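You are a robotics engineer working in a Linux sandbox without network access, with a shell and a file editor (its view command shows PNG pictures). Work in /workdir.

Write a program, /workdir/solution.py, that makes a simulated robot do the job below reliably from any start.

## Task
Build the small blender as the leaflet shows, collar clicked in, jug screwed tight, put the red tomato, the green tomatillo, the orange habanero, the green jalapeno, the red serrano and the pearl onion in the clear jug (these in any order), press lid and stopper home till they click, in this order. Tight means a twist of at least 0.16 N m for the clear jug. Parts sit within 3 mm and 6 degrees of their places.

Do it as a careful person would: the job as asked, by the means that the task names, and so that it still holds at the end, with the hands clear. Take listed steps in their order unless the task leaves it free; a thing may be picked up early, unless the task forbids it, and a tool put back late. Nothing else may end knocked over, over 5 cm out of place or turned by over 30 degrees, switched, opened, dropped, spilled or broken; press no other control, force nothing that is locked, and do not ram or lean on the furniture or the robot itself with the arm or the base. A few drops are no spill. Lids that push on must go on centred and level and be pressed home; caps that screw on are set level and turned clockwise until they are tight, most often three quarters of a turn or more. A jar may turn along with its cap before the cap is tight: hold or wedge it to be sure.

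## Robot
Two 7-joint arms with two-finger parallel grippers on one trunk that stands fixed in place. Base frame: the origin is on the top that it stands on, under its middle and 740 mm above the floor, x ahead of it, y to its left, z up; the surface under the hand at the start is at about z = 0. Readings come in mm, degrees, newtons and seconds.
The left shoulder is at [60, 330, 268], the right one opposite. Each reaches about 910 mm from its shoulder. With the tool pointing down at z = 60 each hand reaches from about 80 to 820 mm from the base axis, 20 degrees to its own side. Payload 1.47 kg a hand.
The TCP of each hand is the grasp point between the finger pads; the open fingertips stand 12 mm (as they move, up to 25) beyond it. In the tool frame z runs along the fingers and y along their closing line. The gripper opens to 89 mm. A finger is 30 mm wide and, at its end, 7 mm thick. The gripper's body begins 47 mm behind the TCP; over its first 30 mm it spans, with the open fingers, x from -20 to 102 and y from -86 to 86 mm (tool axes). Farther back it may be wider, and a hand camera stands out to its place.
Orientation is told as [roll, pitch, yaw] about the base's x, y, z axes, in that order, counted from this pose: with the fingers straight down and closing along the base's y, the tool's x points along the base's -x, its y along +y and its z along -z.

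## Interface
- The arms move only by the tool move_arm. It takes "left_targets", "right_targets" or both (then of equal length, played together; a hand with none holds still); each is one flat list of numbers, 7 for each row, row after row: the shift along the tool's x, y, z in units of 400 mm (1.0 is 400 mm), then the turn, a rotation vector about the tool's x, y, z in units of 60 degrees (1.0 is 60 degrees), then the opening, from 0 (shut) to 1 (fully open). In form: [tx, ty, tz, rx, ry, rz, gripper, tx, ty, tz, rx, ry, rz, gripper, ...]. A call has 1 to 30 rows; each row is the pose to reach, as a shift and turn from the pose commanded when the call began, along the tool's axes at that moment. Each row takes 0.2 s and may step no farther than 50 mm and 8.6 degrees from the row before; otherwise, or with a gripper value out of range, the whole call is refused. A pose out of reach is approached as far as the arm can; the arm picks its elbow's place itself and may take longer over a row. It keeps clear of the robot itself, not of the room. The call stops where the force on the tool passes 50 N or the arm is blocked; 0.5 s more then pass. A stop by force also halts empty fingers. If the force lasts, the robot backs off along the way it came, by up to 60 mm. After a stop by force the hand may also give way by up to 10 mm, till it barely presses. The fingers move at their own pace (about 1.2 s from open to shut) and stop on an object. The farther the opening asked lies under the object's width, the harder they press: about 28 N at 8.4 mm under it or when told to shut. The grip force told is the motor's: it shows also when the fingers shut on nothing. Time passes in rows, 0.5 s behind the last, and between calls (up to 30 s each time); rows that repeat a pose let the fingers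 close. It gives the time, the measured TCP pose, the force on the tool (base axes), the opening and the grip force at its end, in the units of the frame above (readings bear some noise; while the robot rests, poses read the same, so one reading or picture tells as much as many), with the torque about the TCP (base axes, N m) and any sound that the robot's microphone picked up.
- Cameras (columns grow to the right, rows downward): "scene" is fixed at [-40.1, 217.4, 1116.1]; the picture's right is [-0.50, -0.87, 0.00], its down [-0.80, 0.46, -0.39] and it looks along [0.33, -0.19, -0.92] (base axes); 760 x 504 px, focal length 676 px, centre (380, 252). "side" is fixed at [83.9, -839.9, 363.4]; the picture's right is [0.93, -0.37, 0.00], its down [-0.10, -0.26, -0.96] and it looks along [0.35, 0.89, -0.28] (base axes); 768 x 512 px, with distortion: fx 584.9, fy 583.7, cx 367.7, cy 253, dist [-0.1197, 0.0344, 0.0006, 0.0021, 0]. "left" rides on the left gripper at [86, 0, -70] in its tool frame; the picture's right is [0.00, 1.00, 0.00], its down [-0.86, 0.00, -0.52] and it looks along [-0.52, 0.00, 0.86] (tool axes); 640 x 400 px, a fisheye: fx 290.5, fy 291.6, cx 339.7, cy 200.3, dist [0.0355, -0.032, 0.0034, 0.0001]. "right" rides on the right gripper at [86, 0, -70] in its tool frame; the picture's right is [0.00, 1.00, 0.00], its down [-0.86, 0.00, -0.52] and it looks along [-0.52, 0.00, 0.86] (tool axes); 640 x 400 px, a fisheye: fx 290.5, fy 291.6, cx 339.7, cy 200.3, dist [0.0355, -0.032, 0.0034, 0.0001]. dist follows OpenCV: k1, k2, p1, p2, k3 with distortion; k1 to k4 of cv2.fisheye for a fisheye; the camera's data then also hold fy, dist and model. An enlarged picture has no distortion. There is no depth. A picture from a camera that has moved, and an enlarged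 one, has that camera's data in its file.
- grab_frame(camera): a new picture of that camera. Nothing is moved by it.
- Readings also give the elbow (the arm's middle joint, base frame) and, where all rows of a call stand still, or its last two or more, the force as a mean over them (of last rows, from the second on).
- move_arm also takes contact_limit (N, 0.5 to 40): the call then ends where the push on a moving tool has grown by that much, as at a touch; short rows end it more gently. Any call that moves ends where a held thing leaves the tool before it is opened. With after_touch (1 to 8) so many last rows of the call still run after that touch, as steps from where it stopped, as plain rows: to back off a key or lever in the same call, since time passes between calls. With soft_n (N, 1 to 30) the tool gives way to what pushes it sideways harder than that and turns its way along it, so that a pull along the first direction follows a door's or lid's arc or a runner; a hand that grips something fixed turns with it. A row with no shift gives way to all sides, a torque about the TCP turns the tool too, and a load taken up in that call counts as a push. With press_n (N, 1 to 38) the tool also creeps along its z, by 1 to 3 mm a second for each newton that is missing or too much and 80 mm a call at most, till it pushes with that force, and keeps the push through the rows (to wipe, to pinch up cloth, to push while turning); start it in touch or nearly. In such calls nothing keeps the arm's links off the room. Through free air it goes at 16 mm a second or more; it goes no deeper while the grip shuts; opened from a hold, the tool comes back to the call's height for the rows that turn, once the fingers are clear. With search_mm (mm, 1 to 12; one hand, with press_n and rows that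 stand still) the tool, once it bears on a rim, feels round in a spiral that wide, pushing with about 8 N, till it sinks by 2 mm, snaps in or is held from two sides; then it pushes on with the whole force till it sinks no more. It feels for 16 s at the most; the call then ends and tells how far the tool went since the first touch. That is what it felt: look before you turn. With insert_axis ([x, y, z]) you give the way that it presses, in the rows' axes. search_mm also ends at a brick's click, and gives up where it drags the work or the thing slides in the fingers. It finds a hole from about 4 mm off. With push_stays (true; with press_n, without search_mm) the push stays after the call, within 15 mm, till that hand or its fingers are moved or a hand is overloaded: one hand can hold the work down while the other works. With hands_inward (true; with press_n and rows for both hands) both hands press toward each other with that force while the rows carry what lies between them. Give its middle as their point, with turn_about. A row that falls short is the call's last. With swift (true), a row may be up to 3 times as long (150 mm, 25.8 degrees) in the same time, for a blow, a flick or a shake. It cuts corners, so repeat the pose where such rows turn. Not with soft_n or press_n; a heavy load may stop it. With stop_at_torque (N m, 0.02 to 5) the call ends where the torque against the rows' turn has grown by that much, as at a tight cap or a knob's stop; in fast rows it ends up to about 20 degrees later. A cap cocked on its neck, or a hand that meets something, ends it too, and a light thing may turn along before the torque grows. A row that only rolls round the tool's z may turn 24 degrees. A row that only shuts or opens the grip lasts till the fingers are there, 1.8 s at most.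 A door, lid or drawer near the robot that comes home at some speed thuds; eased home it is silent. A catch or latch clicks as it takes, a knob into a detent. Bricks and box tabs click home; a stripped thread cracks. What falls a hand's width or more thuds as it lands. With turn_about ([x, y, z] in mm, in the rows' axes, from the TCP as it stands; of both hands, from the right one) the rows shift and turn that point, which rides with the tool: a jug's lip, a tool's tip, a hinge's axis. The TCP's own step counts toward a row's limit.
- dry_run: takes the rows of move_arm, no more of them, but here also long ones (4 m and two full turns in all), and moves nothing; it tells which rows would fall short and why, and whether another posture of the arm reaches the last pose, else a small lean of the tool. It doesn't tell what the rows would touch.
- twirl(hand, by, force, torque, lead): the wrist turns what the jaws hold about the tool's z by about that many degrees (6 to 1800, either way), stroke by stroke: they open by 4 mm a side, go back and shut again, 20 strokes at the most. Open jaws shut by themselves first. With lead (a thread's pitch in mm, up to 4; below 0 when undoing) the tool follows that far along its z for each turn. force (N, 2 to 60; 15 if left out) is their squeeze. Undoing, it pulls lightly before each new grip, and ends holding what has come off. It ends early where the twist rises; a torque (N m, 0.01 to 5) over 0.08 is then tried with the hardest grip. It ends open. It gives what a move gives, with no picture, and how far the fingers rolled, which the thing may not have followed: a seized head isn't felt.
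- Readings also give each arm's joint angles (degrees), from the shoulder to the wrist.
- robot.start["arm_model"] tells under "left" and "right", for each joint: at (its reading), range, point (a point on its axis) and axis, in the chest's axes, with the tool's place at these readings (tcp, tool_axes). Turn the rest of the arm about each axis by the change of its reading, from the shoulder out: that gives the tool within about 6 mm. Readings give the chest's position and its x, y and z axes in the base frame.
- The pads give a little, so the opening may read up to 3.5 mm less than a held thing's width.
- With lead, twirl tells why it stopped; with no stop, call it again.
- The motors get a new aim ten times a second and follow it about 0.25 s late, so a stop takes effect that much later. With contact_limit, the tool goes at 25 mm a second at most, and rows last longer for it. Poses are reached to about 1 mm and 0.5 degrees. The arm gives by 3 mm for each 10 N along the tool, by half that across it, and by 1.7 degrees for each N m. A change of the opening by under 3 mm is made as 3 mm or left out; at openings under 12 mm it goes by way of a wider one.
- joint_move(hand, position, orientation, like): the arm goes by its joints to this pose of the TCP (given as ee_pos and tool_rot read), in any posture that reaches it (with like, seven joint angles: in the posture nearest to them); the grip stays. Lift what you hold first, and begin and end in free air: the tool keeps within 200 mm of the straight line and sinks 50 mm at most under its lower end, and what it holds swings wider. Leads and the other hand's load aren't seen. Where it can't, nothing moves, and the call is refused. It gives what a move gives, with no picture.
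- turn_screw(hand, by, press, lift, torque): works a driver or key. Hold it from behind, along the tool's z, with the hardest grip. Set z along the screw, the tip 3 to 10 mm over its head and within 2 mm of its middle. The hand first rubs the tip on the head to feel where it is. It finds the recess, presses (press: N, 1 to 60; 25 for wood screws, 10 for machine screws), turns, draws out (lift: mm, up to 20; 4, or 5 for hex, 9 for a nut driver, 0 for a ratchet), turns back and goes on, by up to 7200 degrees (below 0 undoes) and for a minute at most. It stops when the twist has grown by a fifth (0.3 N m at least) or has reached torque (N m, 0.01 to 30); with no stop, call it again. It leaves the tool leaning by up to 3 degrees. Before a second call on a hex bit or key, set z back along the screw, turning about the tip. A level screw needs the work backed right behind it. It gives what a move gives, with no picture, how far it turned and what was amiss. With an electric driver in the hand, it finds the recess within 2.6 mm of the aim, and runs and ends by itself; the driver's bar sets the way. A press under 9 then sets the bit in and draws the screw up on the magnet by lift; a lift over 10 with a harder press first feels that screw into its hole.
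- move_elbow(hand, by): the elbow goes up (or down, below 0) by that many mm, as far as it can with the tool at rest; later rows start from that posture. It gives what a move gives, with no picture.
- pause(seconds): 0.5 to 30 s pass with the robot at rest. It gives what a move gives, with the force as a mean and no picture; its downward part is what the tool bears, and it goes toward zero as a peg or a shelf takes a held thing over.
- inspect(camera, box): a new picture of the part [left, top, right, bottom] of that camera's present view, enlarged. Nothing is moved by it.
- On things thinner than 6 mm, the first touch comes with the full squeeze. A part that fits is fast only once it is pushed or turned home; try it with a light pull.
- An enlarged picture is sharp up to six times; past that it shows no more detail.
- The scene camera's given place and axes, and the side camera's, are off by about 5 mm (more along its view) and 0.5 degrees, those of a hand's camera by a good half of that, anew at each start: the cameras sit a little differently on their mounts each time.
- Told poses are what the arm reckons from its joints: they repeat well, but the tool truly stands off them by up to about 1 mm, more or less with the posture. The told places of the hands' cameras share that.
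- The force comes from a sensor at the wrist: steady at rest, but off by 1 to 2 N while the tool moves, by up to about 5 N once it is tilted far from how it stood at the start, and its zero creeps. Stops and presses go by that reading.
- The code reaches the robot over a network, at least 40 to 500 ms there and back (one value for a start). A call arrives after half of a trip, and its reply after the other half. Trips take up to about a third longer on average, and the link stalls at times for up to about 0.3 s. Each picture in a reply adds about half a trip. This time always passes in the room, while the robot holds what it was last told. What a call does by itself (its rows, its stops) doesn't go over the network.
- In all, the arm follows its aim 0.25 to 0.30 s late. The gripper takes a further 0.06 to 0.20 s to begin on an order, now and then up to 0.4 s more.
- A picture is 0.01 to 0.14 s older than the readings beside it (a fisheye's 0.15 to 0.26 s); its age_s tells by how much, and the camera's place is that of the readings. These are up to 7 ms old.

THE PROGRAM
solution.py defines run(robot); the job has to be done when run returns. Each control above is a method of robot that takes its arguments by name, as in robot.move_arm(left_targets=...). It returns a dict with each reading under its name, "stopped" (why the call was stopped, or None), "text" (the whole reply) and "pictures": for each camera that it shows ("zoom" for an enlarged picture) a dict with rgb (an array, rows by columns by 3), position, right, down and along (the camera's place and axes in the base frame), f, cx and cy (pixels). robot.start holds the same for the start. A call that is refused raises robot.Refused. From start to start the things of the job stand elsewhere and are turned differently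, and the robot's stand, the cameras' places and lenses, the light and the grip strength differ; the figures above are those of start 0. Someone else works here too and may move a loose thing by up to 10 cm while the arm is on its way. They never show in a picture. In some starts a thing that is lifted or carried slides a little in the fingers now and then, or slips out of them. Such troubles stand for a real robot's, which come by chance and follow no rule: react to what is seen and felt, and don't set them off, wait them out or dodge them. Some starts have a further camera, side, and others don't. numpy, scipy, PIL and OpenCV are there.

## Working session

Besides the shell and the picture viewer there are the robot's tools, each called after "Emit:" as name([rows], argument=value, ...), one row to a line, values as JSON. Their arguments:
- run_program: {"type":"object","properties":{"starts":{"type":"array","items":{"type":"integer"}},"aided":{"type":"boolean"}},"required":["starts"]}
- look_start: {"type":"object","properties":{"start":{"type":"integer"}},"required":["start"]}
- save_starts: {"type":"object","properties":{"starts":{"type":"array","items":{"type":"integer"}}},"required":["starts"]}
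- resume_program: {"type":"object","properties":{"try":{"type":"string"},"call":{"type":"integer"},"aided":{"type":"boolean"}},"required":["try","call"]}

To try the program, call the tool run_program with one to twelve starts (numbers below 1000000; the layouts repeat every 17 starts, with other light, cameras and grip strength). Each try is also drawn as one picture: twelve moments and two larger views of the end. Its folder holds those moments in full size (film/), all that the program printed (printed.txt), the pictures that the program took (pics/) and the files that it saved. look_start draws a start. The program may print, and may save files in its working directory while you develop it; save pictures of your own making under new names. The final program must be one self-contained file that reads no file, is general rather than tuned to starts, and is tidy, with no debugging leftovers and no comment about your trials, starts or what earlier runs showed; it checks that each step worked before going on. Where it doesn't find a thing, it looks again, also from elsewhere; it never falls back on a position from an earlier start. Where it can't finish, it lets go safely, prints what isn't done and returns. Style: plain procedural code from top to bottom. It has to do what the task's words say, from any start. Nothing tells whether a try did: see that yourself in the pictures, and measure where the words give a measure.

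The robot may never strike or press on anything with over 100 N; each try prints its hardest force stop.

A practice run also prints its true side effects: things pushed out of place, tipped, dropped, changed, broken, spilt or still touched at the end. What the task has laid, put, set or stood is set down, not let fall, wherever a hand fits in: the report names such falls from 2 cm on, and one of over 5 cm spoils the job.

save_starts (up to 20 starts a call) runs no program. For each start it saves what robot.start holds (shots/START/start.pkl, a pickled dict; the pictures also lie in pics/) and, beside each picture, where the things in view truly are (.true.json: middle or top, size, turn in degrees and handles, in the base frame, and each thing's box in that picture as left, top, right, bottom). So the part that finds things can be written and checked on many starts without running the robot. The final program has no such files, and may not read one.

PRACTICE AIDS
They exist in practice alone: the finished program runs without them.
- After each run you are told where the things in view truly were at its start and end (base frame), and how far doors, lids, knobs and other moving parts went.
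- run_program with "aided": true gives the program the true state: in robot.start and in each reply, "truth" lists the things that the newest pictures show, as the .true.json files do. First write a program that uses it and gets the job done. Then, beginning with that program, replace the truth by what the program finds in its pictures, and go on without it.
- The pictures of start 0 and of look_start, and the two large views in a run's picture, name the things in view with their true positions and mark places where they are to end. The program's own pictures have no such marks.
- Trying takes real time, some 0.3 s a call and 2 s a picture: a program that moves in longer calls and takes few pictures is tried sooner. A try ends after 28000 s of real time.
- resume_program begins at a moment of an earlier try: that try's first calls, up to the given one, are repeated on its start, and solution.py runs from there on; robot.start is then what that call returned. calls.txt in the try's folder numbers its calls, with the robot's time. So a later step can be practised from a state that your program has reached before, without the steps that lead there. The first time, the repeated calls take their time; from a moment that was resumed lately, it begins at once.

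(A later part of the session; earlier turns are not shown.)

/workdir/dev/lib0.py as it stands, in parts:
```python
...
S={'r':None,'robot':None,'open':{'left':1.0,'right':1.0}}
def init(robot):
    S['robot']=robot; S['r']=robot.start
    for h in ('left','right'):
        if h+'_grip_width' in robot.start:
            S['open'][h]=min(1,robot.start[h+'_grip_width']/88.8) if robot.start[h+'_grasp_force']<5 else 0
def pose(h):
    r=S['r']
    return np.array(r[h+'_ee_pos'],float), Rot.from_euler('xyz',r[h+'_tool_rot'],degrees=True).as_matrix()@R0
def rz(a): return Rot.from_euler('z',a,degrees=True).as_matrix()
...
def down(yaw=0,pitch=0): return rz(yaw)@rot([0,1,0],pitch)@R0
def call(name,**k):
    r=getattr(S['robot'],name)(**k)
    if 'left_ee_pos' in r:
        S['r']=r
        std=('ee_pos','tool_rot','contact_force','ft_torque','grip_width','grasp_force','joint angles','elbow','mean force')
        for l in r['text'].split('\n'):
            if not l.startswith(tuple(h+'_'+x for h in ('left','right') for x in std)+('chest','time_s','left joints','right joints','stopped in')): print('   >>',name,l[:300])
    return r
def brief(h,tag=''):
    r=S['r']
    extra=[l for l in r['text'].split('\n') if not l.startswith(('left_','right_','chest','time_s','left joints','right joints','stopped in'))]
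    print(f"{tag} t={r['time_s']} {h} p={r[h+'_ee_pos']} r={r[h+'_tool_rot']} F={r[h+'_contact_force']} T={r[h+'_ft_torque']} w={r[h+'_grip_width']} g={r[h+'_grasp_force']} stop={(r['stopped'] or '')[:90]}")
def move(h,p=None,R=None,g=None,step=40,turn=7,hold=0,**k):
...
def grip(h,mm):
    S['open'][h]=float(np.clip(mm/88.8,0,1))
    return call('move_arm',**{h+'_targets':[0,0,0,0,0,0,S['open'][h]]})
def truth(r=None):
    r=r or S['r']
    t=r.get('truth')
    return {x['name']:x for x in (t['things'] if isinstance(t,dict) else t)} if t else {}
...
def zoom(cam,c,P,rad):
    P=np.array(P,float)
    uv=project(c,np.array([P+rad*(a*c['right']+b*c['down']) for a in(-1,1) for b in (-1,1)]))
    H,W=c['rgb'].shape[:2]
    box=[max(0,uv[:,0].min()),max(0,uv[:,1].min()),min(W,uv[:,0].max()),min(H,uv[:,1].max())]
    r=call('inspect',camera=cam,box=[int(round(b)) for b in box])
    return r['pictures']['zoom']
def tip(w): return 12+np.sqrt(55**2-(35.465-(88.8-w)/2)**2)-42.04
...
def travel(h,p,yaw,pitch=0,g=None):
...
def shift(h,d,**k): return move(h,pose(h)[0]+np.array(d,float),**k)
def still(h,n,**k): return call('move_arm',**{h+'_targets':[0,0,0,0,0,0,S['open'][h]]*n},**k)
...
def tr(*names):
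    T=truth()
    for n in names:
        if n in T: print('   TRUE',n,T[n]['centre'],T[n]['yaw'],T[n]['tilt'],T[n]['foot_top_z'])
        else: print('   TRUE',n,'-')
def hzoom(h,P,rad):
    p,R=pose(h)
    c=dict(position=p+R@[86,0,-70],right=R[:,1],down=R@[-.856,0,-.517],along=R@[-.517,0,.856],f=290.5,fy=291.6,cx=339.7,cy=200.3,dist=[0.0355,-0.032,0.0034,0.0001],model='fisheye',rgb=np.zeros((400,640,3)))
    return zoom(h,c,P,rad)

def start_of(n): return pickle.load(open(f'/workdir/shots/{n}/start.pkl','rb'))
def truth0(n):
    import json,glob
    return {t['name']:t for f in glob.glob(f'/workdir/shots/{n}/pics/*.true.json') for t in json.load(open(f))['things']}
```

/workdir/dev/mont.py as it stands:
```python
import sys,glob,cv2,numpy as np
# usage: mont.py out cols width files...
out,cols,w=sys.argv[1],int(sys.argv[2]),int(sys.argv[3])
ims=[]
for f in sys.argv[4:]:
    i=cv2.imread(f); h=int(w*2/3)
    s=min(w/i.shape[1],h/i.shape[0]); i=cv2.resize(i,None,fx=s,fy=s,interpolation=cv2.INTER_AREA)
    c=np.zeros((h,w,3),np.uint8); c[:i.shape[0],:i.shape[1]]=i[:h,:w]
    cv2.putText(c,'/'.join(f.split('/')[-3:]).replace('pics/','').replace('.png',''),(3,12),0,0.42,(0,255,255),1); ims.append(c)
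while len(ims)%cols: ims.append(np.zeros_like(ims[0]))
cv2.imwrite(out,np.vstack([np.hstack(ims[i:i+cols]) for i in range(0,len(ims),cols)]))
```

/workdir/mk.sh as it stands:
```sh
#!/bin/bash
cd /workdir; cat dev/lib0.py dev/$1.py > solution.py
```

Emit:
resume_program(try="004_start1", call=20, aided=true)

```text
start 1: the program ran to its end; ended at 56 s after 7 calls; force stops 0; side effects: mini collar is still touched; picture: runs/007_start1/film.png
truly, at the start (base frame, mm): teal motor unit middle [402.0, -176.0, 52.0], turned 10.0 degrees; steel rotor middle [468.0, 58.0, 27.0], turned 179.0 degrees; red gasket middle [295.0, 72.0, 18.0], turned -89.0 degrees; black jug collar middle [203.0, 32.0, 10.0], turned -56.0 degrees; clear jug middle [456.0, 194.0, 44.0], turned -78.0 degrees; red tomato middle [264.0, -424.0, 26.0], turned 103.0 degrees; mini jug top [494.0, 225.0, 50.0], turned -78.0 degrees; green tomatillo middle [232.0, -488.0, 23.0], turned 103.0 degrees; orange habanero middle [326.0, -455.0, 23.0], turned 103.0 degrees; green jalapeno middle [399.0, -491.0, 16.0], turned 161.0 degrees; red serrano middle [368.0, -555.0, 14.0], turned 142.0 degrees; pearl onion middle [295.0, -519.0, 24.0], turned 63.0 degrees; teal jug lid middle [214.0, -603.0, 22.0], turned -117.0 degrees; black lid stopper middle [339.0, -644.0, 20.0], turned -117.0 degrees; blender leaflet middle [630.0, -158.0, 133.0], turned -90.0 degrees; yellow prep board middle [376.0, 88.0, 10.0], turned -89.0 degrees
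truly, at the end (base frame, mm): teal motor unit middle [403.0, -177.0, 52.0], turned 10.0 degrees; steel rotor middle [468.0, 58.0, 27.0], turned 179.0 degrees; red gasket middle [295.0, 72.0, 18.0], turned -89.0 degrees; black jug collar middle [401.0, -172.0, 106.0], turned 12.0 degrees; clear jug middle [456.0, 194.0, 44.0], turned -78.0 degrees; red tomato middle [264.0, -424.0, 26.0], turned 103.0 degrees; mini jug top [494.0, 225.0, 50.0], turned -78.0 degrees; green tomatillo middle [232.0, -488.0, 23.0], turned 103.0 degrees; orange habanero middle [326.0, -455.0, 23.0], turned 103.0 degrees; green jalapeno middle [399.0, -491.0, 16.0], turned 161.0 degrees; red serrano middle [368.0, -555.0, 14.0], turned 142.0 degrees; pearl onion middle [295.0, -519.0, 24.0], turned 63.0 degrees; teal jug lid middle [214.0, -603.0, 22.0], turned -117.0 degrees; black lid stopper middle [339.0, -644.0, 20.0], turned -117.0 degrees; blender leaflet middle [630.0, -158.0, 133.0], turned -90.0 degrees; yellow prep board middle [376.0, 88.0, 10.0], turned -89.0 degrees
 t=48.3 left p=[403.5, -173.5, 124.7] r=[0.2, 0.0, -167.2] F=[-7.8, 5.7, 34.2] T=[1.13, 0.44, 0.02] w=57.9 g=28.0 stop=
pull t=50.2 left p=[403.7, -173.6, 124.6] r=[0.0, 0.1, -167.1] F=[2.8, -2.0, 12.7] T=[0.31, 0.23, 0.02] w=57.9 g=27.3 stop=
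pull t=51.1 left p=[403.7, -173.4, 124.7] r=[0.2, 0.0, -167.2] F=[3.5, -3.9, 8.6] T=[0.18, 0.1, -0.02] w=57.9 g=27.2 stop=
   TRUE black jug collar [402.0, -174.0, 102.0] 12.0 0 [92.0, 112.0]
   TRUE teal motor unit [403.0, -177.0, 52.0] 10.0 0 [0.0, 103.0]
pull t=52.2 left p=[403.3, -172.8, 124.8] r=[0.1, 0.0, -167.2] F=[0.9, -3.1, 7.0] T=[0.19, -0.02, -0.02] w=57.9 g=26.4 stop=
   TRUE black jug collar [402.0, -173.0, 102.0] 12.0 0 [92.0, 112.0]
   TRUE teal motor unit [403.0, -177.0, 52.0] 10.0 0 [0.0, 103.0]
pull t=53.3 left p=[402.8, -171.7, 124.7] r=[0.1, 0.0, -167.2] F=[1.7, -2.7, 3.3] T=[0.05, -0.05, -0.02] w=57.9 g=26.5 stop=
   TRUE black jug collar [401.0, -172.0, 102.0] 12.0 0 [92.0, 112.0]
   TRUE teal motor unit [403.0, -177.0, 52.0] 10.0 0 [0.0, 103.0]
pull t=54.3 left p=[402.8, -171.6, 124.8] r=[0.3, 0.0, -167.1] F=[3.2, -4.7, -0.5] T=[-0.12, -0.09, -0.01] w=57.9 g=26.6 stop=
   TRUE black jug collar [402.0, -172.0, 102.0] 12.0 0 [92.0, 113.0]
   TRUE teal motor unit [403.0, -177.0, 52.0] 10.0 0 [0.0, 103.0]
pull t=55.3 left p=[402.7, -171.5, 128.6] r=[0.4, -0.1, -167.1] F=[3.3, -4.9, 0.2] T=[-0.15, -0.05, 0.02] w=57.9 g=27.1 stop=
   TRUE black jug collar [401.0, -172.0, 106.0] 12.0 0 [96.0, 116.0]
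   TRUE teal motor unit [403.0, -177.0, 52.0] 10.0 0 [0.0, 103.0]
pull t=56.3 left p=[402.7, -171.4, 128.6] r=[0.5, 0.0, -167.1] F=[3.9, -5.7, -2.6] T=[-0.24, -0.12, 0.02] w=57.9 g=26.7 stop=
   TRUE black jug collar [401.0, -172.0, 106.0] 12.0 0 [96.0, 116.0]
   TRUE teal motor unit [403.0, -177.0, 52.0] 10.0 0 [0.0, 103.0]
```

```bash
cd /workdir; tail -2 runs/006_start1/calls.txt; cat > dev/e6.py <<'E'
def run(robot):
    init(robot); T=truth0(1); h='left'; side=start_of(1)['pictures']['side']
    brief(h)
    for i in range(9):
        shift(h,[0,0,2.5]); brief(h,'pull'); tr('black jug collar','teal motor unit')
E
./mk.sh e6
```

```text
34 50.1 s move_arm
35 51.1 s move_arm
```

Emit:
resume_program(try="006_start1", call=35, aided=true)

```text
start 1: the program ran to its end; ended at 61 s after 9 calls; force stops 0; side effects: mini collar is still touched; picture: runs/008_start1/film.png
truly, at the start (base frame, mm): teal motor unit middle [402.0, -176.0, 52.0], turned 10.0 degrees; steel rotor middle [468.0, 58.0, 27.0], turned 179.0 degrees; red gasket middle [295.0, 72.0, 18.0], turned -89.0 degrees; black jug collar middle [203.0, 32.0, 10.0], turned -56.0 degrees; clear jug middle [456.0, 194.0, 44.0], turned -78.0 degrees; red tomato middle [264.0, -424.0, 26.0], turned 103.0 degrees; mini jug top [494.0, 225.0, 50.0], turned -78.0 degrees; green tomatillo middle [232.0, -488.0, 23.0], turned 103.0 degrees; orange habanero middle [326.0, -455.0, 23.0], turned 103.0 degrees; green jalapeno middle [399.0, -491.0, 16.0], turned 161.0 degrees; red serrano middle [368.0, -555.0, 14.0], turned 142.0 degrees; pearl onion middle [295.0, -519.0, 24.0], turned 63.0 degrees; teal jug lid middle [214.0, -603.0, 22.0], turned -117.0 degrees; black lid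 stopper middle [339.0, -644.0, 20.0], turned -117.0 degrees; blender leaflet middle [630.0, -158.0, 133.0], turned -90.0 degrees; yellow prep board middle [376.0, 88.0, 10.0], turned -89.0 degrees
truly, at the end (base frame, mm): teal motor unit middle [399.0, -174.0, 52.0], turned 10.0 degrees; steel rotor middle [468.0, 58.0, 27.0], turned 179.0 degrees; red gasket middle [295.0, 72.0, 18.0], turned -89.0 degrees; black jug collar middle [399.0, -173.0, 119.0], turned 9.0 degrees; clear jug middle [456.0, 194.0, 44.0], turned -78.0 degrees; red tomato middle [264.0, -424.0, 26.0], turned 103.0 degrees; mini jug top [494.0, 225.0, 50.0], turned -78.0 degrees; green tomatillo middle [232.0, -488.0, 23.0], turned 103.0 degrees; orange habanero middle [326.0, -455.0, 23.0], turned 103.0 degrees; green jalapeno middle [399.0, -491.0, 16.0], turned 161.0 degrees; red serrano middle [368.0, -555.0, 14.0], turned 142.0 degrees; pearl onion middle [295.0, -519.0, 24.0], turned 63.0 degrees; teal jug lid middle [214.0, -603.0, 22.0], turned -117.0 degrees; black lid stopper middle [339.0, -644.0, 20.0], turned -117.0 degrees; blender leaflet middle [630.0, -158.0, 133.0], turned -90.0 degrees; yellow prep board middle [376.0, 88.0, 10.0], turned -89.0 degrees
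51.1 left p=[403.7, -172.9, 124.6] r=[0.0, 0.0, -169.8] F=[4.6, -0.8, 5.1] T=[-0.02, -0.07, 0.04] w=57.9 g=27.5 stop=
pull t=52.1 left p=[403.7, -172.9, 124.6] r=[0.0, 0.0, -169.7] F=[5.2, -0.6, 2.0] T=[0.02, -0.04, -0.04] w=57.9 g=27.1 stop=
   TRUE black jug collar [402.0, -173.0, 102.0] 10.0 0 [92.0, 112.0]
   TRUE teal motor unit [403.0, -177.0, 52.0] 10.0 0 [0.0, 103.0]
pull t=53.3 left p=[403.6, -172.9, 124.6] r=[0.0, 0.0, -169.7] F=[7.5, -4.7, -2.2] T=[0.03, -0.05, -0.02] w=57.9 g=26.9 stop=
   TRUE black jug collar [402.0, -173.0, 102.0] 10.0 0 [92.0, 112.0]
   TRUE teal motor unit [403.0, -177.0, 52.0] 10.0 0 [0.0, 103.0]
pull t=54.3 left p=[403.6, -172.9, 124.6] r=[0.0, 0.0, -169.7] F=[7.5, -3.6, -4.6] T=[-0.09, -0.09, -0.02] w=57.9 g=27.4 stop=
   TRUE black jug collar [402.0, -173.0, 102.0] 10.0 0 [92.0, 112.0]
   TRUE teal motor unit [403.0, -177.0, 52.0] 10.0 0 [0.0, 103.0]
pull t=55.3 left p=[403.0, -172.6, 124.9] r=[0.1, 0.1, -169.7] F=[7.3, -4.2, -8.1] T=[-0.18, -0.23, 0.02] w=57.9 g=27.6 stop=
   TRUE black jug collar [401.0, -173.0, 102.0] 10.0 0 [92.0, 113.0]
   TRUE teal motor unit [402.0, -177.0, 52.0] 10.0 0 [0.0, 104.0]
pull t=56.3 left p=[402.2, -171.3, 124.8] r=[-0.1, -0.2, -169.6] F=[5.6, -3.0, -10.2] T=[-0.24, -0.16, 0.08] w=57.9 g=26.6 stop=
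   TRUE black jug collar [400.0, -172.0, 102.0] 10.0 0 [92.0, 112.0]
   TRUE teal motor unit [401.0, -175.0, 52.0] 10.0 0 [0.0, 103.0]
pull t=57.3 left p=[400.9, -170.2, 124.5] r=[-0.2, -0.2, -169.5] F=[4.4, -2.2, -13.4] T=[-0.27, -0.21, 0.12] w=57.9 g=27.2 stop=
   TRUE black jug collar [399.0, -170.0, 102.0] 10.0 0 [92.0, 112.0]
   TRUE teal motor unit [400.0, -174.0, 52.0] 10.0 0 [0.0, 103.0]
   >> move_arm heard: pop
pull t=58.4 left p=[400.4, -172.3, 136.4] r=[-0.1, -0.3, -169.9] F=[0.0, -0.4, -0.2] T=[0.07, -0.02, -0.01] w=57.9 g=26.7 stop=
   TRUE black jug collar [399.0, -173.0, 113.0] 9.0 2 [102.0, 125.0]
   TRUE teal motor unit [399.0, -174.0, 52.0] 10.0 0 [0.0, 103.0]
pull t=59.5 left p=[400.7, -172.8, 140.2] r=[0.0, -0.3, -169.8] F=[-0.1, 0.1, -0.4] T=[-0.02, -0.03, 0.0] w=57.9 g=27.3 stop=
   TRUE black jug collar [399.0, -173.0, 117.0] 9.0 2 [106.0, 128.0]
   TRUE teal motor unit [399.0, -174.0, 52.0] 10.0 0 [0.0, 103.0]
pull t=60.4 left p=[400.9, -172.7, 142.0] r=[0.0, -0.3, -169.8] F=[0.0, 0.1, -0.8] T=[-0.02, 0.0, -0.01] w=57.9 g=26.9 stop=
   TRUE black jug collar [399.0, -173.0, 119.0] 9.0 2 [108.0, 130.0]
   TRUE teal motor unit [399.0, -174.0, 52.0] 10.0 0 [0.0, 103.0]
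```

```bash
cd /workdir; cat > dev/e7.py <<'E'
def run(robot):
    init(robot); T=truth0(1); h='left'; side=start_of(1)['pictures']['side']
    brief(h)
    for f in (12,16,20,24):
        r=still(h,5,press_n=f); brief(h,f'press{f}'); tr('black jug collar')
    r=still(h,5,press_n=10)
    move(h,None,rz(-3)@pose(h)[1],hold=3); brief(h,'turned'); tr('black jug collar','teal motor unit')
    for f in (12,16,20):
        r=still(h,5,press_n=f); brief(h,f'press{f}'); tr('black jug collar')
E
./mk.sh e7
```

```text
(no output)
```

Emit:
resume_program(try="004_start1", call=19, aided=true)

```text
start 1: the program ran to its end; ended at 62 s after 9 calls; force stops 0; side effects: mini motor is still touched; mini collar is still touched; picture: runs/009_start1/film.png
truly, at the start (base frame, mm): teal motor unit middle [402.0, -176.0, 52.0], turned 10.0 degrees; steel rotor middle [468.0, 58.0, 27.0], turned 179.0 degrees; red gasket middle [295.0, 72.0, 18.0], turned -89.0 degrees; black jug collar middle [203.0, 32.0, 10.0], turned -56.0 degrees; clear jug middle [456.0, 194.0, 44.0], turned -78.0 degrees; red tomato middle [264.0, -424.0, 26.0], turned 103.0 degrees; mini jug top [494.0, 225.0, 50.0], turned -78.0 degrees; green tomatillo middle [232.0, -488.0, 23.0], turned 103.0 degrees; orange habanero middle [326.0, -455.0, 23.0], turned 103.0 degrees; green jalapeno middle [399.0, -491.0, 16.0], turned 161.0 degrees; red serrano middle [368.0, -555.0, 14.0], turned 142.0 degrees; pearl onion middle [295.0, -519.0, 24.0], turned 63.0 degrees; teal jug lid middle [214.0, -603.0, 22.0], turned -117.0 degrees; black lid stopper middle [339.0, -644.0, 20.0], turned -117.0 degrees; blender leaflet middle [630.0, -158.0, 133.0], turned -90.0 degrees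; yellow prep board middle [376.0, 88.0, 10.0], turned -89.0 degrees
truly, at the end (base frame, mm): teal motor unit middle [402.0, -176.0, 52.0], turned 10.0 degrees; steel rotor middle [468.0, 58.0, 27.0], turned 179.0 degrees; red gasket middle [295.0, 72.0, 18.0], turned -89.0 degrees; black jug collar middle [402.0, -173.0, 102.0], turned 12.0 degrees; clear jug middle [456.0, 194.0, 44.0], turned -78.0 degrees; red tomato middle [264.0, -424.0, 26.0], turned 103.0 degrees; mini jug top [494.0, 225.0, 50.0], turned -78.0 degrees; green tomatillo middle [232.0, -488.0, 23.0], turned 103.0 degrees; orange habanero middle [326.0, -455.0, 23.0], turned 103.0 degrees; green jalapeno middle [399.0, -491.0, 16.0], turned 161.0 degrees; red serrano middle [368.0, -555.0, 14.0], turned 142.0 degrees; pearl onion middle [295.0, -519.0, 24.0], turned 63.0 degrees; teal jug lid middle [214.0, -603.0, 22.0], turned -117.0 degrees; black lid stopper middle [339.0, -644.0, 20.0], turned -117.0 degrees; blender leaflet middle [630.0, -158.0, 133.0], turned -90.0 degrees; yellow prep board middle [376.0, 88.0, 10.0], turned -89.0 degrees
 t=45.5 left p=[402.4, -172.1, 127.8] r=[0.2, -0.1, -167.1] F=[0.5, -1.4, 7.2] T=[0.01, 0.03, 0.0] w=57.9 g=27.6 stop=
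press12 t=47.3 left p=[402.7, -172.4, 127.6] r=[0.4, -0.2, -167.2] F=[-1.4, 0.4, 11.5] T=[0.02, 0.06, 0.0] w=57.9 g=27.2 stop=
   TRUE black jug collar [402.0, -173.0, 103.0] 13.0 0 [93.0, 113.0]
   >> move_arm heard: snap
press16 t=49.1 left p=[402.4, -172.6, 126.7] r=[0.2, -0.1, -167.2] F=[-3.1, 2.6, 15.6] T=[0.17, 0.13, -0.01] w=57.9 g=27.7 stop=
   TRUE black jug collar [402.0, -173.0, 102.0] 13.0 0 [92.0, 112.0]
press20 t=50.9 left p=[402.5, -172.5, 126.2] r=[0.3, -0.2, -167.2] F=[-4.9, 5.4, 19.5] T=[0.15, 0.15, 0.0] w=57.9 g=27.4 stop=
   TRUE black jug collar [402.0, -173.0, 102.0] 13.0 0 [92.0, 112.0]
press24 t=52.7 left p=[402.5, -172.5, 124.7] r=[0.1, 0.0, -167.1] F=[-5.2, 5.9, 22.8] T=[0.34, 0.12, 0.0] w=57.9 g=27.3 stop=
   TRUE black jug collar [402.0, -173.0, 102.0] 13.0 0 [92.0, 112.0]
turned t=56.1 left p=[402.0, -172.6, 124.7] r=[0.1, 0.0, -169.4] F=[-2.0, -0.5, 9.4] T=[-0.02, 0.05, 0.55] w=57.9 g=27.1 stop=
   TRUE black jug collar [402.0, -173.0, 102.0] 13.0 0 [92.0, 112.0]
   TRUE teal motor unit [402.0, -176.0, 52.0] 10.0 0 [0.0, 103.0]
press12 t=57.9 left p=[401.9, -172.6, 124.6] r=[0.0, 0.0, -169.9] F=[-1.4, 0.4, 10.7] T=[-0.13, 0.02, 0.27] w=57.9 g=26.9 stop=
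   TRUE black jug collar [402.0, -173.0, 102.0] 13.0 0 [92.0, 112.0]
press16 t=59.7 left p=[402.0, -172.6, 124.6] r=[0.0, 0.0, -170.2] F=[-5.3, 4.6, 19.6] T=[0.43, 0.09, 0.13] w=57.9 g=27.3 stop=
   TRUE black jug collar [402.0, -173.0, 102.0] 13.0 0 [92.0, 112.0]
   >> move_arm heard: pop
press20 t=61.5 left p=[402.8, -173.3, 124.6] r=[0.1, 0.0, -170.3] F=[-3.9, 0.7, 19.2] T=[0.62, 0.3, 0.06] w=57.9 g=27.2 stop=
   TRUE black jug collar [402.0, -173.0, 102.0] 13.0 0 [92.0, 112.0]
```

```bash
cd /workdir; cat >> dev/lib0.py <<'E'
def force(h): return np.array(S['r'].get(h+'_mean force',S['r'][h+'_contact_force']))
def press(h,forces,name=None,gain=0.3,**k):
    for f in forces:
        F=force(h); d=np.array([F[0],F[1],0])*gain; Q=pose(h)[1]
        r=call('move_arm',**{h+'_targets':(list(map(float,Q.T@d/400))+[0,0,0,S['open'][h]])*4},press_n=f,**k); brief(h,f'press{f}')
        if name: tr(name)
        if 'snap' in str(r.get('heard')) or 'click' in str(r.get('heard')): return True
def unload(h):
    for i in range(6):
        F=force(h)
        if np.linalg.norm(F)<2: break
        shift(h,F*[0.25,0.25,0.35],step=3,hold=2); brief(h,'unload')
E
cat > dev/e8.py <<'E'
def run(robot):
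    init(robot); T=truth0(1); h='left'; side=start_of(1)['pictures']['side']
    M=np.array([401.6,-173,103])
    shift(h,[0,0,-25],step=3,contact_limit=3); brief(h,'touch'); tr('black jug collar')
    grip(h,68); shift(h,[0,0,25]); grip(h,6); brief(h); move(h,[M[0],M[1],96+25+4],step=10)
    shift(h,[0,0,-10],step=2,contact_limit=3); brief(h,'touch'); tr('black jug collar')
    try: press(h,(8,12,16,20,24),'black jug collar',gain=0,soft_n=2)
    except Exception as e:
        print('refused',e); press(h,(8,12,16,20,24),'black jug collar')
    unload(h)
    shift(h,[0,0,60]); brief(h); tr('black jug collar','teal motor unit')
    c=T['steel rotor']; C=np.array(c['centre']); top=c['foot_top_z'][1]
    travel(h,[C[0],C[1],180],60,g=40/88.8); move(h,[C[0],C[1],90])
    move(h,[C[0],C[1],top-11+tip(14)],step=15); brief(h,'down')
    grip(h,0); brief(h,'grip')
    shift(h,[0,0,150]); tr('steel rotor')
    travel(h,[M[0],M[1],190],120); move(h,[M[0],M[1],112+26+tip(14)+3],down(120)); brief(h,'above')
    shift(h,[0,0,-35],step=3,contact_limit=3); brief(h,'touch'); tr('steel rotor')
    grip(h,24); shift(h,[0,0,50]); tr('steel rotor')
    c=T['red gasket']; C=np.array(c['centre']); top=c['foot_top_z'][1]
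    travel(h,[C[0],C[1],180],180,g=62/88.8); move(h,[C[0],C[1],80])
    move(h,[C[0],C[1],top-5+tip(48)],step=15); brief(h,'down')
    for w in (52,45,42,39):
        grip(h,w); brief(h,'grip'); hzoom(h,C,35); tr('red gasket')
E
./mk.sh e8
```

```text
(no output)
```

Emit:
resume_program(try="004_start1", call=16, aided=true)

```text
start 1: the program ran to its end; ended at 81 s after 36 calls; force stops 0; side effects: mini gasket is still touched; picture: runs/010_start1/film.png
truly, at the start (base frame, mm): teal motor unit middle [402.0, -176.0, 52.0], turned 10.0 degrees; steel rotor middle [468.0, 58.0, 27.0], turned 179.0 degrees; red gasket middle [295.0, 72.0, 18.0], turned -89.0 degrees; black jug collar middle [203.0, 32.0, 10.0], turned -56.0 degrees; clear jug middle [456.0, 194.0, 44.0], turned -78.0 degrees; red tomato middle [264.0, -424.0, 26.0], turned 103.0 degrees; mini jug top [494.0, 225.0, 50.0], turned -78.0 degrees; green tomatillo middle [232.0, -488.0, 23.0], turned 103.0 degrees; orange habanero middle [326.0, -455.0, 23.0], turned 103.0 degrees; green jalapeno middle [399.0, -491.0, 16.0], turned 161.0 degrees; red serrano middle [368.0, -555.0, 14.0], turned 142.0 degrees; pearl onion middle [295.0, -519.0, 24.0], turned 63.0 degrees; teal jug lid middle [214.0, -603.0, 22.0], turned -117.0 degrees; black lid stopper middle [339.0, -644.0, 20.0], turned -117.0 degrees; blender leaflet middle [630.0, -158.0, 133.0], turned -90.0 degrees; yellow prep board middle [376.0, 88.0, 10.0], turned -89.0 degrees
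truly, at the end (base frame, mm): teal motor unit middle [402.0, -176.0, 52.0], turned 10.0 degrees; steel rotor middle [402.0, -174.0, 105.0], turned -121.0 degrees; red gasket middle [295.0, 72.0, 18.0], turned -89.0 degrees; black jug collar middle [402.0, -173.0, 102.0], turned 9.0 degrees; clear jug middle [457.0, 194.0, 45.0], turned -78.0 degrees; red tomato middle [264.0, -424.0, 26.0], turned 103.0 degrees; mini jug top [494.0, 224.0, 51.0], turned -78.0 degrees; green tomatillo middle [232.0, -488.0, 23.0], turned 103.0 degrees; orange habanero middle [326.0, -455.0, 23.0], turned 103.0 degrees; green jalapeno middle [399.0, -491.0, 16.0], turned 161.0 degrees; red serrano middle [368.0, -555.0, 14.0], turned 142.0 degrees; pearl onion middle [295.0, -519.0, 24.0], turned 63.0 degrees; teal jug lid middle [214.0, -603.0, 22.0], turned -117.0 degrees; black lid stopper middle [339.0, -644.0, 20.0], turned -117.0 degrees; yellow prep board middle [376.0, 88.0, 10.0], turned -89.0 degrees; striped tortilla cloth middle [330.0, 358.0, 18.0], its own corners [[436.0, 322.0, 4.0], [384.0, 402.0, 7.0], [282.0, 331.0, 8.0], [367.0, 354.0, 22.0]], 19% lying open
.0 0 [92.0, 112.0]
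unload t=41.6 left p=[401.5, -171.9, 120.8] r=[0.2, 0.1, -169.8] F=[1.3, -1.1, 6.9] T=[-0.03, 0.01, 0.01] w=2.7 g=0.0 stop=
unload t=42.9 left p=[401.4, -171.5, 120.8] r=[0.2, 0.1, -169.8] F=[1.6, -0.9, 4.6] T=[-0.1, -0.04, 0.02] w=2.1 g=0.1 stop=
unload t=44.3 left p=[401.5, -171.1, 120.9] r=[-0.1, 0.0, -169.8] F=[0.3, 1.0, 3.6] T=[-0.01, 0.01, 0.0] w=3.9 g=0.0 stop=
unload t=45.7 left p=[400.9, -170.4, 120.8] r=[-0.1, 0.0, -169.8] F=[1.6, -0.5, 2.5] T=[-0.05, -0.05, 0.01] w=5.1 g=0.8 stop=
unload t=47.1 left p=[400.6, -170.3, 120.8] r=[-0.3, -0.1, -169.9] F=[-0.1, 0.3, 0.9] T=[-0.01, -0.03, 0.0] w=4.8 g=0.0 stop=
 t=48.5 left p=[401.2, -170.6, 181.6] r=[-0.2, -0.1, -169.9] F=[0.2, 0.3, -0.3] T=[-0.06, 0.04, 0.0] w=5.1 g=0.1 stop=
   TRUE black jug collar [402.0, -173.0, 102.0] 9.0 0 [92.0, 112.0]
   TRUE teal motor unit [402.0, -176.0, 52.0] 10.0 0 [0.0, 103.0]
down t=55.9 left p=[468.2, 58.3, 58.1] r=[0.0, 0.1, 60.2] F=[0.0, 0.0, -0.2] T=[-0.01, 0.01, 0.0] w=39.9 g=0.1 stop=
grip t=57.5 left p=[468.1, 58.3, 58.2] r=[0.0, 0.1, 60.2] F=[-0.2, 0.2, 0.0] T=[-0.02, -0.01, 0.0] w=12.9 g=28.0 stop=
   TRUE steel rotor [468.0, 58.0, 177.0] 179.0 1 [158.0, 196.0]
above t=62.8 left p=[402.1, -173.4, 166.6] r=[-0.2, 0.1, 119.9] F=[0.1, 0.2, -0.8] T=[-0.04, 0.0, 0.0] w=12.9 g=28.4 stop=
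touch t=66.0 left p=[402.1, -173.2, 136.2] r=[-0.2, 0.0, 119.9] F=[0.2, 0.5, 0.2] T=[-0.03, 0.03, 0.0] w=12.9 g=27.4 stop=stopped in row 12 (left hand): the force on the tool changed by as much as was asked; the 
   TRUE steel rotor [403.0, -174.0, 105.0] -121.0 0 [86.0, 123.0]
   TRUE steel rotor [402.0, -174.0, 105.0] -121.0 0 [86.0, 123.0]
down t=74.1 left p=[294.5, 71.2, 38.3] r=[0.1, -0.2, 179.9] F=[0.1, 0.2, -0.6] T=[-0.03, 0.02, 0.0] w=61.5 g=0.1 stop=
grip t=75.5 left p=[294.6, 71.3, 38.4] r=[0.1, -0.2, 179.9] F=[0.2, 0.1, -0.2] T=[-0.01, 0.03, 0.0] w=51.6 g=0.1 stop=
   TRUE red gasket [295.0, 72.0, 18.0] -89.0 0 [16.0, 20.0]
grip t=77.0 left p=[294.6, 71.3, 38.4] r=[0.1, -0.2, 179.9] F=[0.1, 0.1, -0.1] T=[-0.02, 0.02, -0.01] w=45.3 g=0.7 stop=
   TRUE red gasket [295.0, 71.0, 18.0] -89.0 0 [16.0, 20.0]
grip t=78.9 left p=[294.5, 71.3, 38.4] r=[0.1, -0.2, 179.9] F=[0.1, 0.0, -0.4] T=[0.0, 0.01, 0.0] w=42.0 g=1.4 stop=
   TRUE red gasket [295.0, 71.0, 18.0] -89.0 0 [16.0, 20.0]
grip t=80.7 left p=[294.6, 71.4, 38.3] r=[0.1, -0.2, 179.9] F=[0.1, 0.1, -0.3] T=[-0.01, 0.01, -0.01] w=38.7 g=1.0 stop=
   TRUE red gasket [295.0, 72.0, 18.0] -89.0 0 [16.0, 20.0]
```

```bash
cd /workdir; R=$(ls -d runs/* | tail -1); cut -c1-170 $R/printed.txt | head -24; tail -12 $R/calls.txt | tr '\n' ';'; python3 dev/mont.py my/a.png 4 380 $(ls $R/pics/*zoom.png | tail -4)
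```

```text
touch t=27.8 left p=[401.7, -172.6, 128.1] r=[-0.1, 0.1, -169.9] F=[1.2, -0.2, 0.6] T=[0.0, -0.04, -0.01] w=57.9 g=27.2 stop=stopped in row 7 (left hand): the force on th
   TRUE black jug collar [401.0, -173.0, 103.0] 10.0 0 [93.0, 113.0]
 t=32.3 left p=[400.9, -172.7, 153.2] r=[-0.1, -0.4, -169.9] F=[0.1, 0.2, -0.2] T=[-0.03, 0.01, 0.01] w=5.1 g=0.2 stop=
touch t=35.2 left p=[401.7, -172.7, 122.3] r=[-0.1, -0.4, -169.9] F=[0.0, 0.2, 0.7] T=[-0.02, -0.02, 0.0] w=4.8 g=0.1 stop=stopped in row 3 (left hand): the force on the 
   TRUE black jug collar [402.0, -173.0, 103.0] 9.0 0 [93.0, 113.0]
press8 t=36.8 left p=[402.0, -173.4, 121.7] r=[0.1, -0.2, -169.9] F=[-1.1, 2.4, 8.6] T=[0.06, -0.02, 0.0] w=4.5 g=1.3 stop=
   TRUE black jug collar [402.0, -173.0, 103.0] 9.0 0 [93.0, 113.0]
press12 t=38.4 left p=[402.1, -173.3, 121.6] r=[0.2, -0.2, -169.9] F=[-1.6, 2.4, 11.3] T=[0.08, 0.03, 0.01] w=4.5 g=1.1 stop=
   TRUE black jug collar [402.0, -173.0, 103.0] 9.0 0 [93.0, 113.0]
   >> move_arm heard: snap
press16 t=40.0 left p=[401.9, -172.9, 121.0] r=[0.3, 0.1, -169.8] F=[-1.5, 2.5, 14.8] T=[0.1, 0.08, 0.01] w=4.8 g=1.4 stop=
   TRUE black jug collar [402.0, -173.0, 102.0] 9.0 0 [92.0, 112.0]
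unload t=41.6 left p=[401.5, -171.9, 120.8] r=[0.2, 0.1, -169.8] F=[1.3, -1.1, 6.9] T=[-0.03, 0.01, 0.01] w=2.7 g=0.0 stop=
unload t=42.9 left p=[401.4, -171.5, 120.8] r=[0.2, 0.1, -169.8] F=[1.6, -0.9, 4.6] T=[-0.1, -0.04, 0.02] w=2.1 g=0.1 stop=
unload t=44.3 left p=[401.5, -171.1, 120.9] r=[-0.1, 0.0, -169.8] F=[0.3, 1.0, 3.6] T=[-0.01, 0.01, 0.0] w=3.9 g=0.0 stop=
unload t=45.7 left p=[400.9, -170.4, 120.8] r=[-0.1, 0.0, -169.8] F=[1.6, -0.5, 2.5] T=[-0.05, -0.05, 0.01] w=5.1 g=0.8 stop=
unload t=47.1 left p=[400.6, -170.3, 120.8] r=[-0.3, -0.1, -169.9] F=[-0.1, 0.3, 0.9] T=[-0.01, -0.03, 0.0] w=4.8 g=0.0 stop=
 t=48.5 left p=[401.2, -170.6, 181.6] r=[-0.2, -0.1, -169.9] F=[0.2, 0.3, -0.3] T=[-0.06, 0.04, 0.0] w=5.1 g=0.1 stop=
   TRUE black jug collar [402.0, -173.0, 102.0] 9.0 0 [92.0, 112.0]
   TRUE teal motor unit [402.0, -176.0, 52.0] 10.0 0 [0.0, 103.0]
down t=55.9 left p=[468.2, 58.3, 58.1] r=[0.0, 0.1, 60.2] F=[0.0, 0.0, -0.2] T=[-0.01, 0.01, 0.0] w=39.9 g=0.1 stop=
grip t=57.5 left p=[468.1, 58.3, 58.2] r=[0.0, 0.1, 60.2] F=[-0.2, 0.2, 0.0] T=[-0.02, -0.01, 0.0] w=12.9 g=28.0 stop=
   TRUE steel rotor [468.0, 58.0, 177.0] 179.0 1 [158.0, 196.0]
above t=62.8 left p=[402.1, -173.4, 166.6] r=[-0.2, 0.1, 119.9] F=[0.1, 0.2, -0.8] T=[-0.04, 0.0, 0.0] w=12.9 g=28.4 stop=
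41 68.7 s move_arm;42 71.3 s move_arm;43 72.7 s move_arm;44 74.1 s move_arm;45 75.5 s move_arm;46 75.7 s inspect;47 77.0 s move_arm;48 77.2 s inspect;49 78.9 s move_arm;50 79.2 s inspect;51 80.7 s move_arm;52 80.9 s inspect;
```

View /workdir/my/a.png

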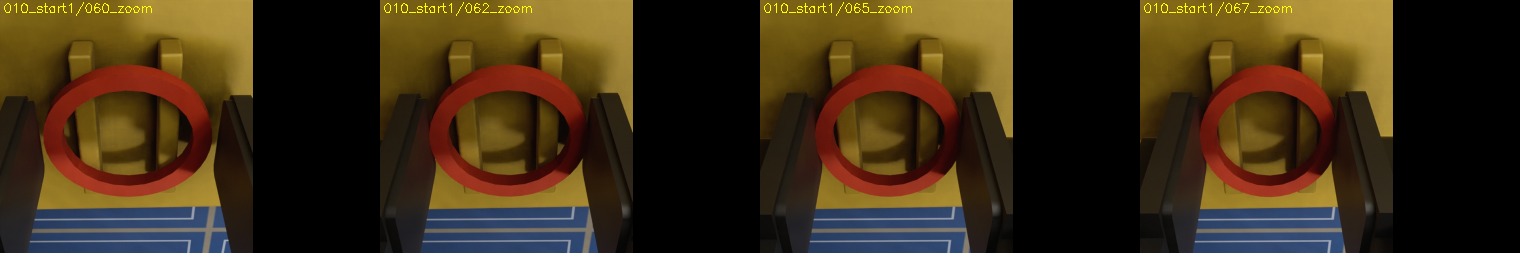

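```bash
cd /workdir; cat > dev/e9.py <<'E'
def run(robot):
    init(robot); T=truth0(1); h='left'; side=start_of(1)['pictures']['side']
    S['open'][h]=42/88.8
    M=np.array([401.6,-173,103])
    shift(h,[0,0,150]); brief(h,'lift'); hzoom(h,pose(h)[0]-[0,0,20],35); tr('red gasket')
    travel(h,[M[0],M[1],190],120); move(h,[M[0],M[1],112+tip(42)+8],down(120),step=15); brief(h,'above');
    hzoom(h,M+[0,0,12],40); tr('red gasket','black jug collar')
    shift(h,[0,0,-12],step=2,contact_limit=2); brief(h,'touch'); tr('red gasket')
    zoom('side',side,M+[0,0,15],45)
    grip(h,56); brief(h,'open'); tr('red gasket')
    shift(h,[0,0,50]); hzoom(h,M,45); tr('red gasket')
    J=np.array(T['clear jug']['centre'])
    travel(h,[400,100,250],120,g=1)
    for yaw,pitch in ((0,20),(90,20),(180,20),(250,10)):
        R=down(yaw,pitch); a=R@[-.517,0,.856]; cam=J-a*260; p=cam-R@[86,0,-70]
        if yaw==0: continue
        travel(h,p,yaw,pitch); brief(h,'look'); hzoom(h,J,105)
E
./mk.sh e9
```

```text
(no output)
```

Emit:
resume_program(try="010_start1", call=49, aided=true)

```text
start 1: the program ran to its end; ended at 104 s after 17 calls; force stops 0; side effects: none; picture: runs/011_start1/film.png
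truly, at the start (base frame, mm): teal motor unit middle [402.0, -176.0, 52.0], turned 10.0 degrees; steel rotor middle [468.0, 58.0, 27.0], turned 179.0 degrees; red gasket middle [295.0, 72.0, 18.0], turned -89.0 degrees; black jug collar middle [203.0, 32.0, 10.0], turned -56.0 degrees; clear jug middle [456.0, 194.0, 44.0], turned -78.0 degrees; red tomato middle [264.0, -424.0, 26.0], turned 103.0 degrees; mini jug top [494.0, 225.0, 50.0], turned -78.0 degrees; green tomatillo middle [232.0, -488.0, 23.0], turned 103.0 degrees; orange habanero middle [326.0, -455.0, 23.0], turned 103.0 degrees; green jalapeno middle [399.0, -491.0, 16.0], turned 161.0 degrees; red serrano middle [368.0, -555.0, 14.0], turned 142.0 degrees; pearl onion middle [295.0, -519.0, 24.0], turned 63.0 degrees; teal jug lid middle [214.0, -603.0, 22.0], turned -117.0 degrees; black lid stopper middle [339.0, -644.0, 20.0], turned -117.0 degrees; blender leaflet middle [630.0, -158.0, 133.0], turned -90.0 degrees; yellow prep board middle [376.0, 88.0, 10.0], turned -89.0 degrees
truly, at the end (base frame, mm): teal motor unit middle [402.0, -176.0, 52.0], turned 10.0 degrees; steel rotor middle [402.0, -174.0, 105.0], turned -121.0 degrees; red gasket middle [293.0, 70.0, 18.0], turned -90.0 degrees; black jug collar middle [402.0, -173.0, 102.0], turned 9.0 degrees; clear jug middle [457.0, 194.0, 45.0], turned -78.0 degrees; red tomato middle [264.0, -424.0, 26.0], turned 103.0 degrees; mini jug top [494.0, 224.0, 51.0], turned -78.0 degrees; green tomatillo middle [232.0, -488.0, 23.0], turned 103.0 degrees; orange habanero middle [326.0, -455.0, 23.0], turned 103.0 degrees; green jalapeno middle [399.0, -491.0, 16.0], turned 161.0 degrees; red serrano middle [368.0, -555.0, 14.0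], turned 142.0 degrees; pearl onion middle [295.0, -519.0, 24.0], turned 63.0 degrees; teal jug lid middle [214.0, -603.0, 22.0], turned -117.0 degrees; black lid stopper middle [339.0, -644.0, 20.0], turned -117.0 degrees; yellow prep board middle [376.0, 88.0, 10.0], turned -89.0 degrees; striped tortilla cloth middle [330.0, 358.0, 18.0], its own corners [[436.0, 322.0, 4.0], [384.0, 402.0, 7.0], [282.0, 331.0, 8.0], [367.0, 354.0, 22.0]], 19% lying open
lift t=80.5 left p=[295.1, 71.0, 188.2] r=[0.2, -0.1, 179.8] F=[0.1, -0.3, -0.1] T=[0.04, 0.01, -0.01] w=41.1 g=0.1 stop=
   TRUE red gasket [293.0, 70.0, 18.0] -90.0 0 [16.0, 20.0]
above t=85.1 left p=[401.2, -173.7, 144.1] r=[0.1, 0.4, 119.8] F=[0.0, 0.0, -0.2] T=[0.01, -0.01, -0.01] w=41.1 g=0.0 stop=
   TRUE red gasket [293.0, 70.0, 18.0] -90.0 0 [16.0, 20.0]
   TRUE black jug collar [402.0, -173.0, 102.0] 9.0 0 [92.0, 112.0]
touch t=87.5 left p=[401.6, -173.7, 136.0] r=[0.1, 0.3, 119.8] F=[0.0, 0.4, 0.4] T=[-0.01, 0.0, -0.01] w=41.1 g=0.1 stop=stopped in row 7 (left hand): the force on the tool changed by as much as was asked; the c
   TRUE red gasket [293.0, 70.0, 18.0] -90.0 0 [16.0, 20.0]
open t=89.3 left p=[401.6, -173.7, 135.9] r=[0.1, 0.3, 119.8] F=[0.1, 0.2, -0.1] T=[-0.04, 0.01, -0.01] w=56.1 g=0.1 stop=
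   TRUE red gasket [293.0, 70.0, 18.0] -90.0 0 [16.0, 20.0]
   TRUE red gasket [293.0, 70.0, 18.0] -90.0 0 [16.0, 20.0]
look t=96.0 left p=[455.8, 201.3, 204.7] r=[-0.1, 20.2, 90.2] F=[0.2, 0.0, -0.3] T=[-0.01, 0.01, -0.03] w=88.8 g=0.0 stop=
look t=99.8 left p=[449.3, 193.3, 203.7] r=[-0.1, 20.1, 179.8] F=[0.4, 0.4, -0.4] T=[-0.06, 0.04, -0.04] w=88.8 g=0.0 stop=
look t=103.3 left p=[462.9, 214.0, 202.8] r=[-0.4, 10.1, -110.0] F=[0.1, 0.0, -0.4] T=[0.02, 0.01, 0.0] w=88.8 g=0.0 stop=
```

```bash
cd /workdir; R=$(ls -d runs/* | tail -1); tail -3 $R/calls.txt | tr '\n' ';'; python3 dev/mont.py my/a.png 3 510 $(ls $R/pics/*zoom.png | tail -7)
```

```text
64 100.0 s inspect;65 103.3 s move_arm;66 103.5 s inspect;
```

View /workdir/my/a.png

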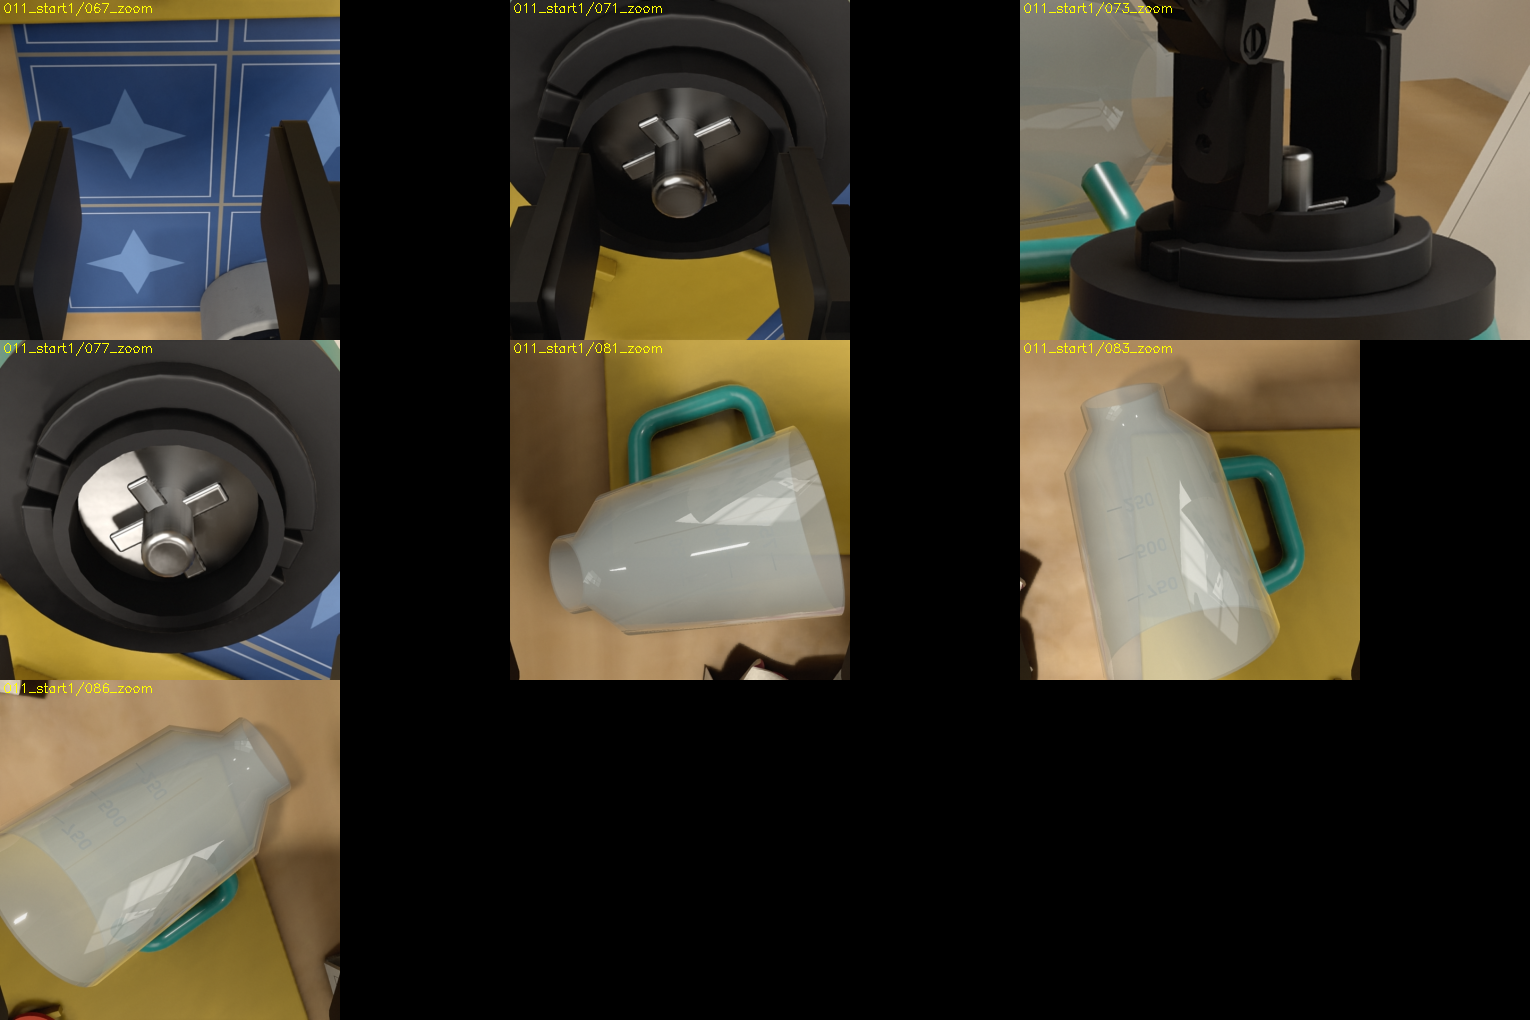

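```bash
cd /workdir; cat > dev/e10.py <<'E'
def run(robot):
    init(robot); T=truth0(1); h='left'; side=start_of(1)['pictures']['side']
    for depth,w in ((5.5,42),(5.5,36),(7,44),(7,40),(9,44),(9,40),(9,34)):
        C=np.array(truth()['red gasket']['centre'])
        move(h,[C[0],C[1],20-depth+tip(w)],step=10,hold=1); z=pose(h)[0][2]
        grip(h,w); g=S['r']['left_grasp_force']
        shift(h,[0,0,10],step=3); still(h,5); t=truth()['red gasket']
        print(depth,w,'tip',round(z-tip(w),1),'g',g,S['r']['left_grasp_force'],S['r']['left_grip_width'],t['centre'],t['tilt'],t['foot_top_z'])
        if (depth,w) in ((7,40),(9,34)): hzoom(h,pose(h)[0]-[0,0,20],35)
        shift(h,[0,0,-10],step=3); grip(h,60)
E
./mk.sh e10
```

```text
(no output)
```

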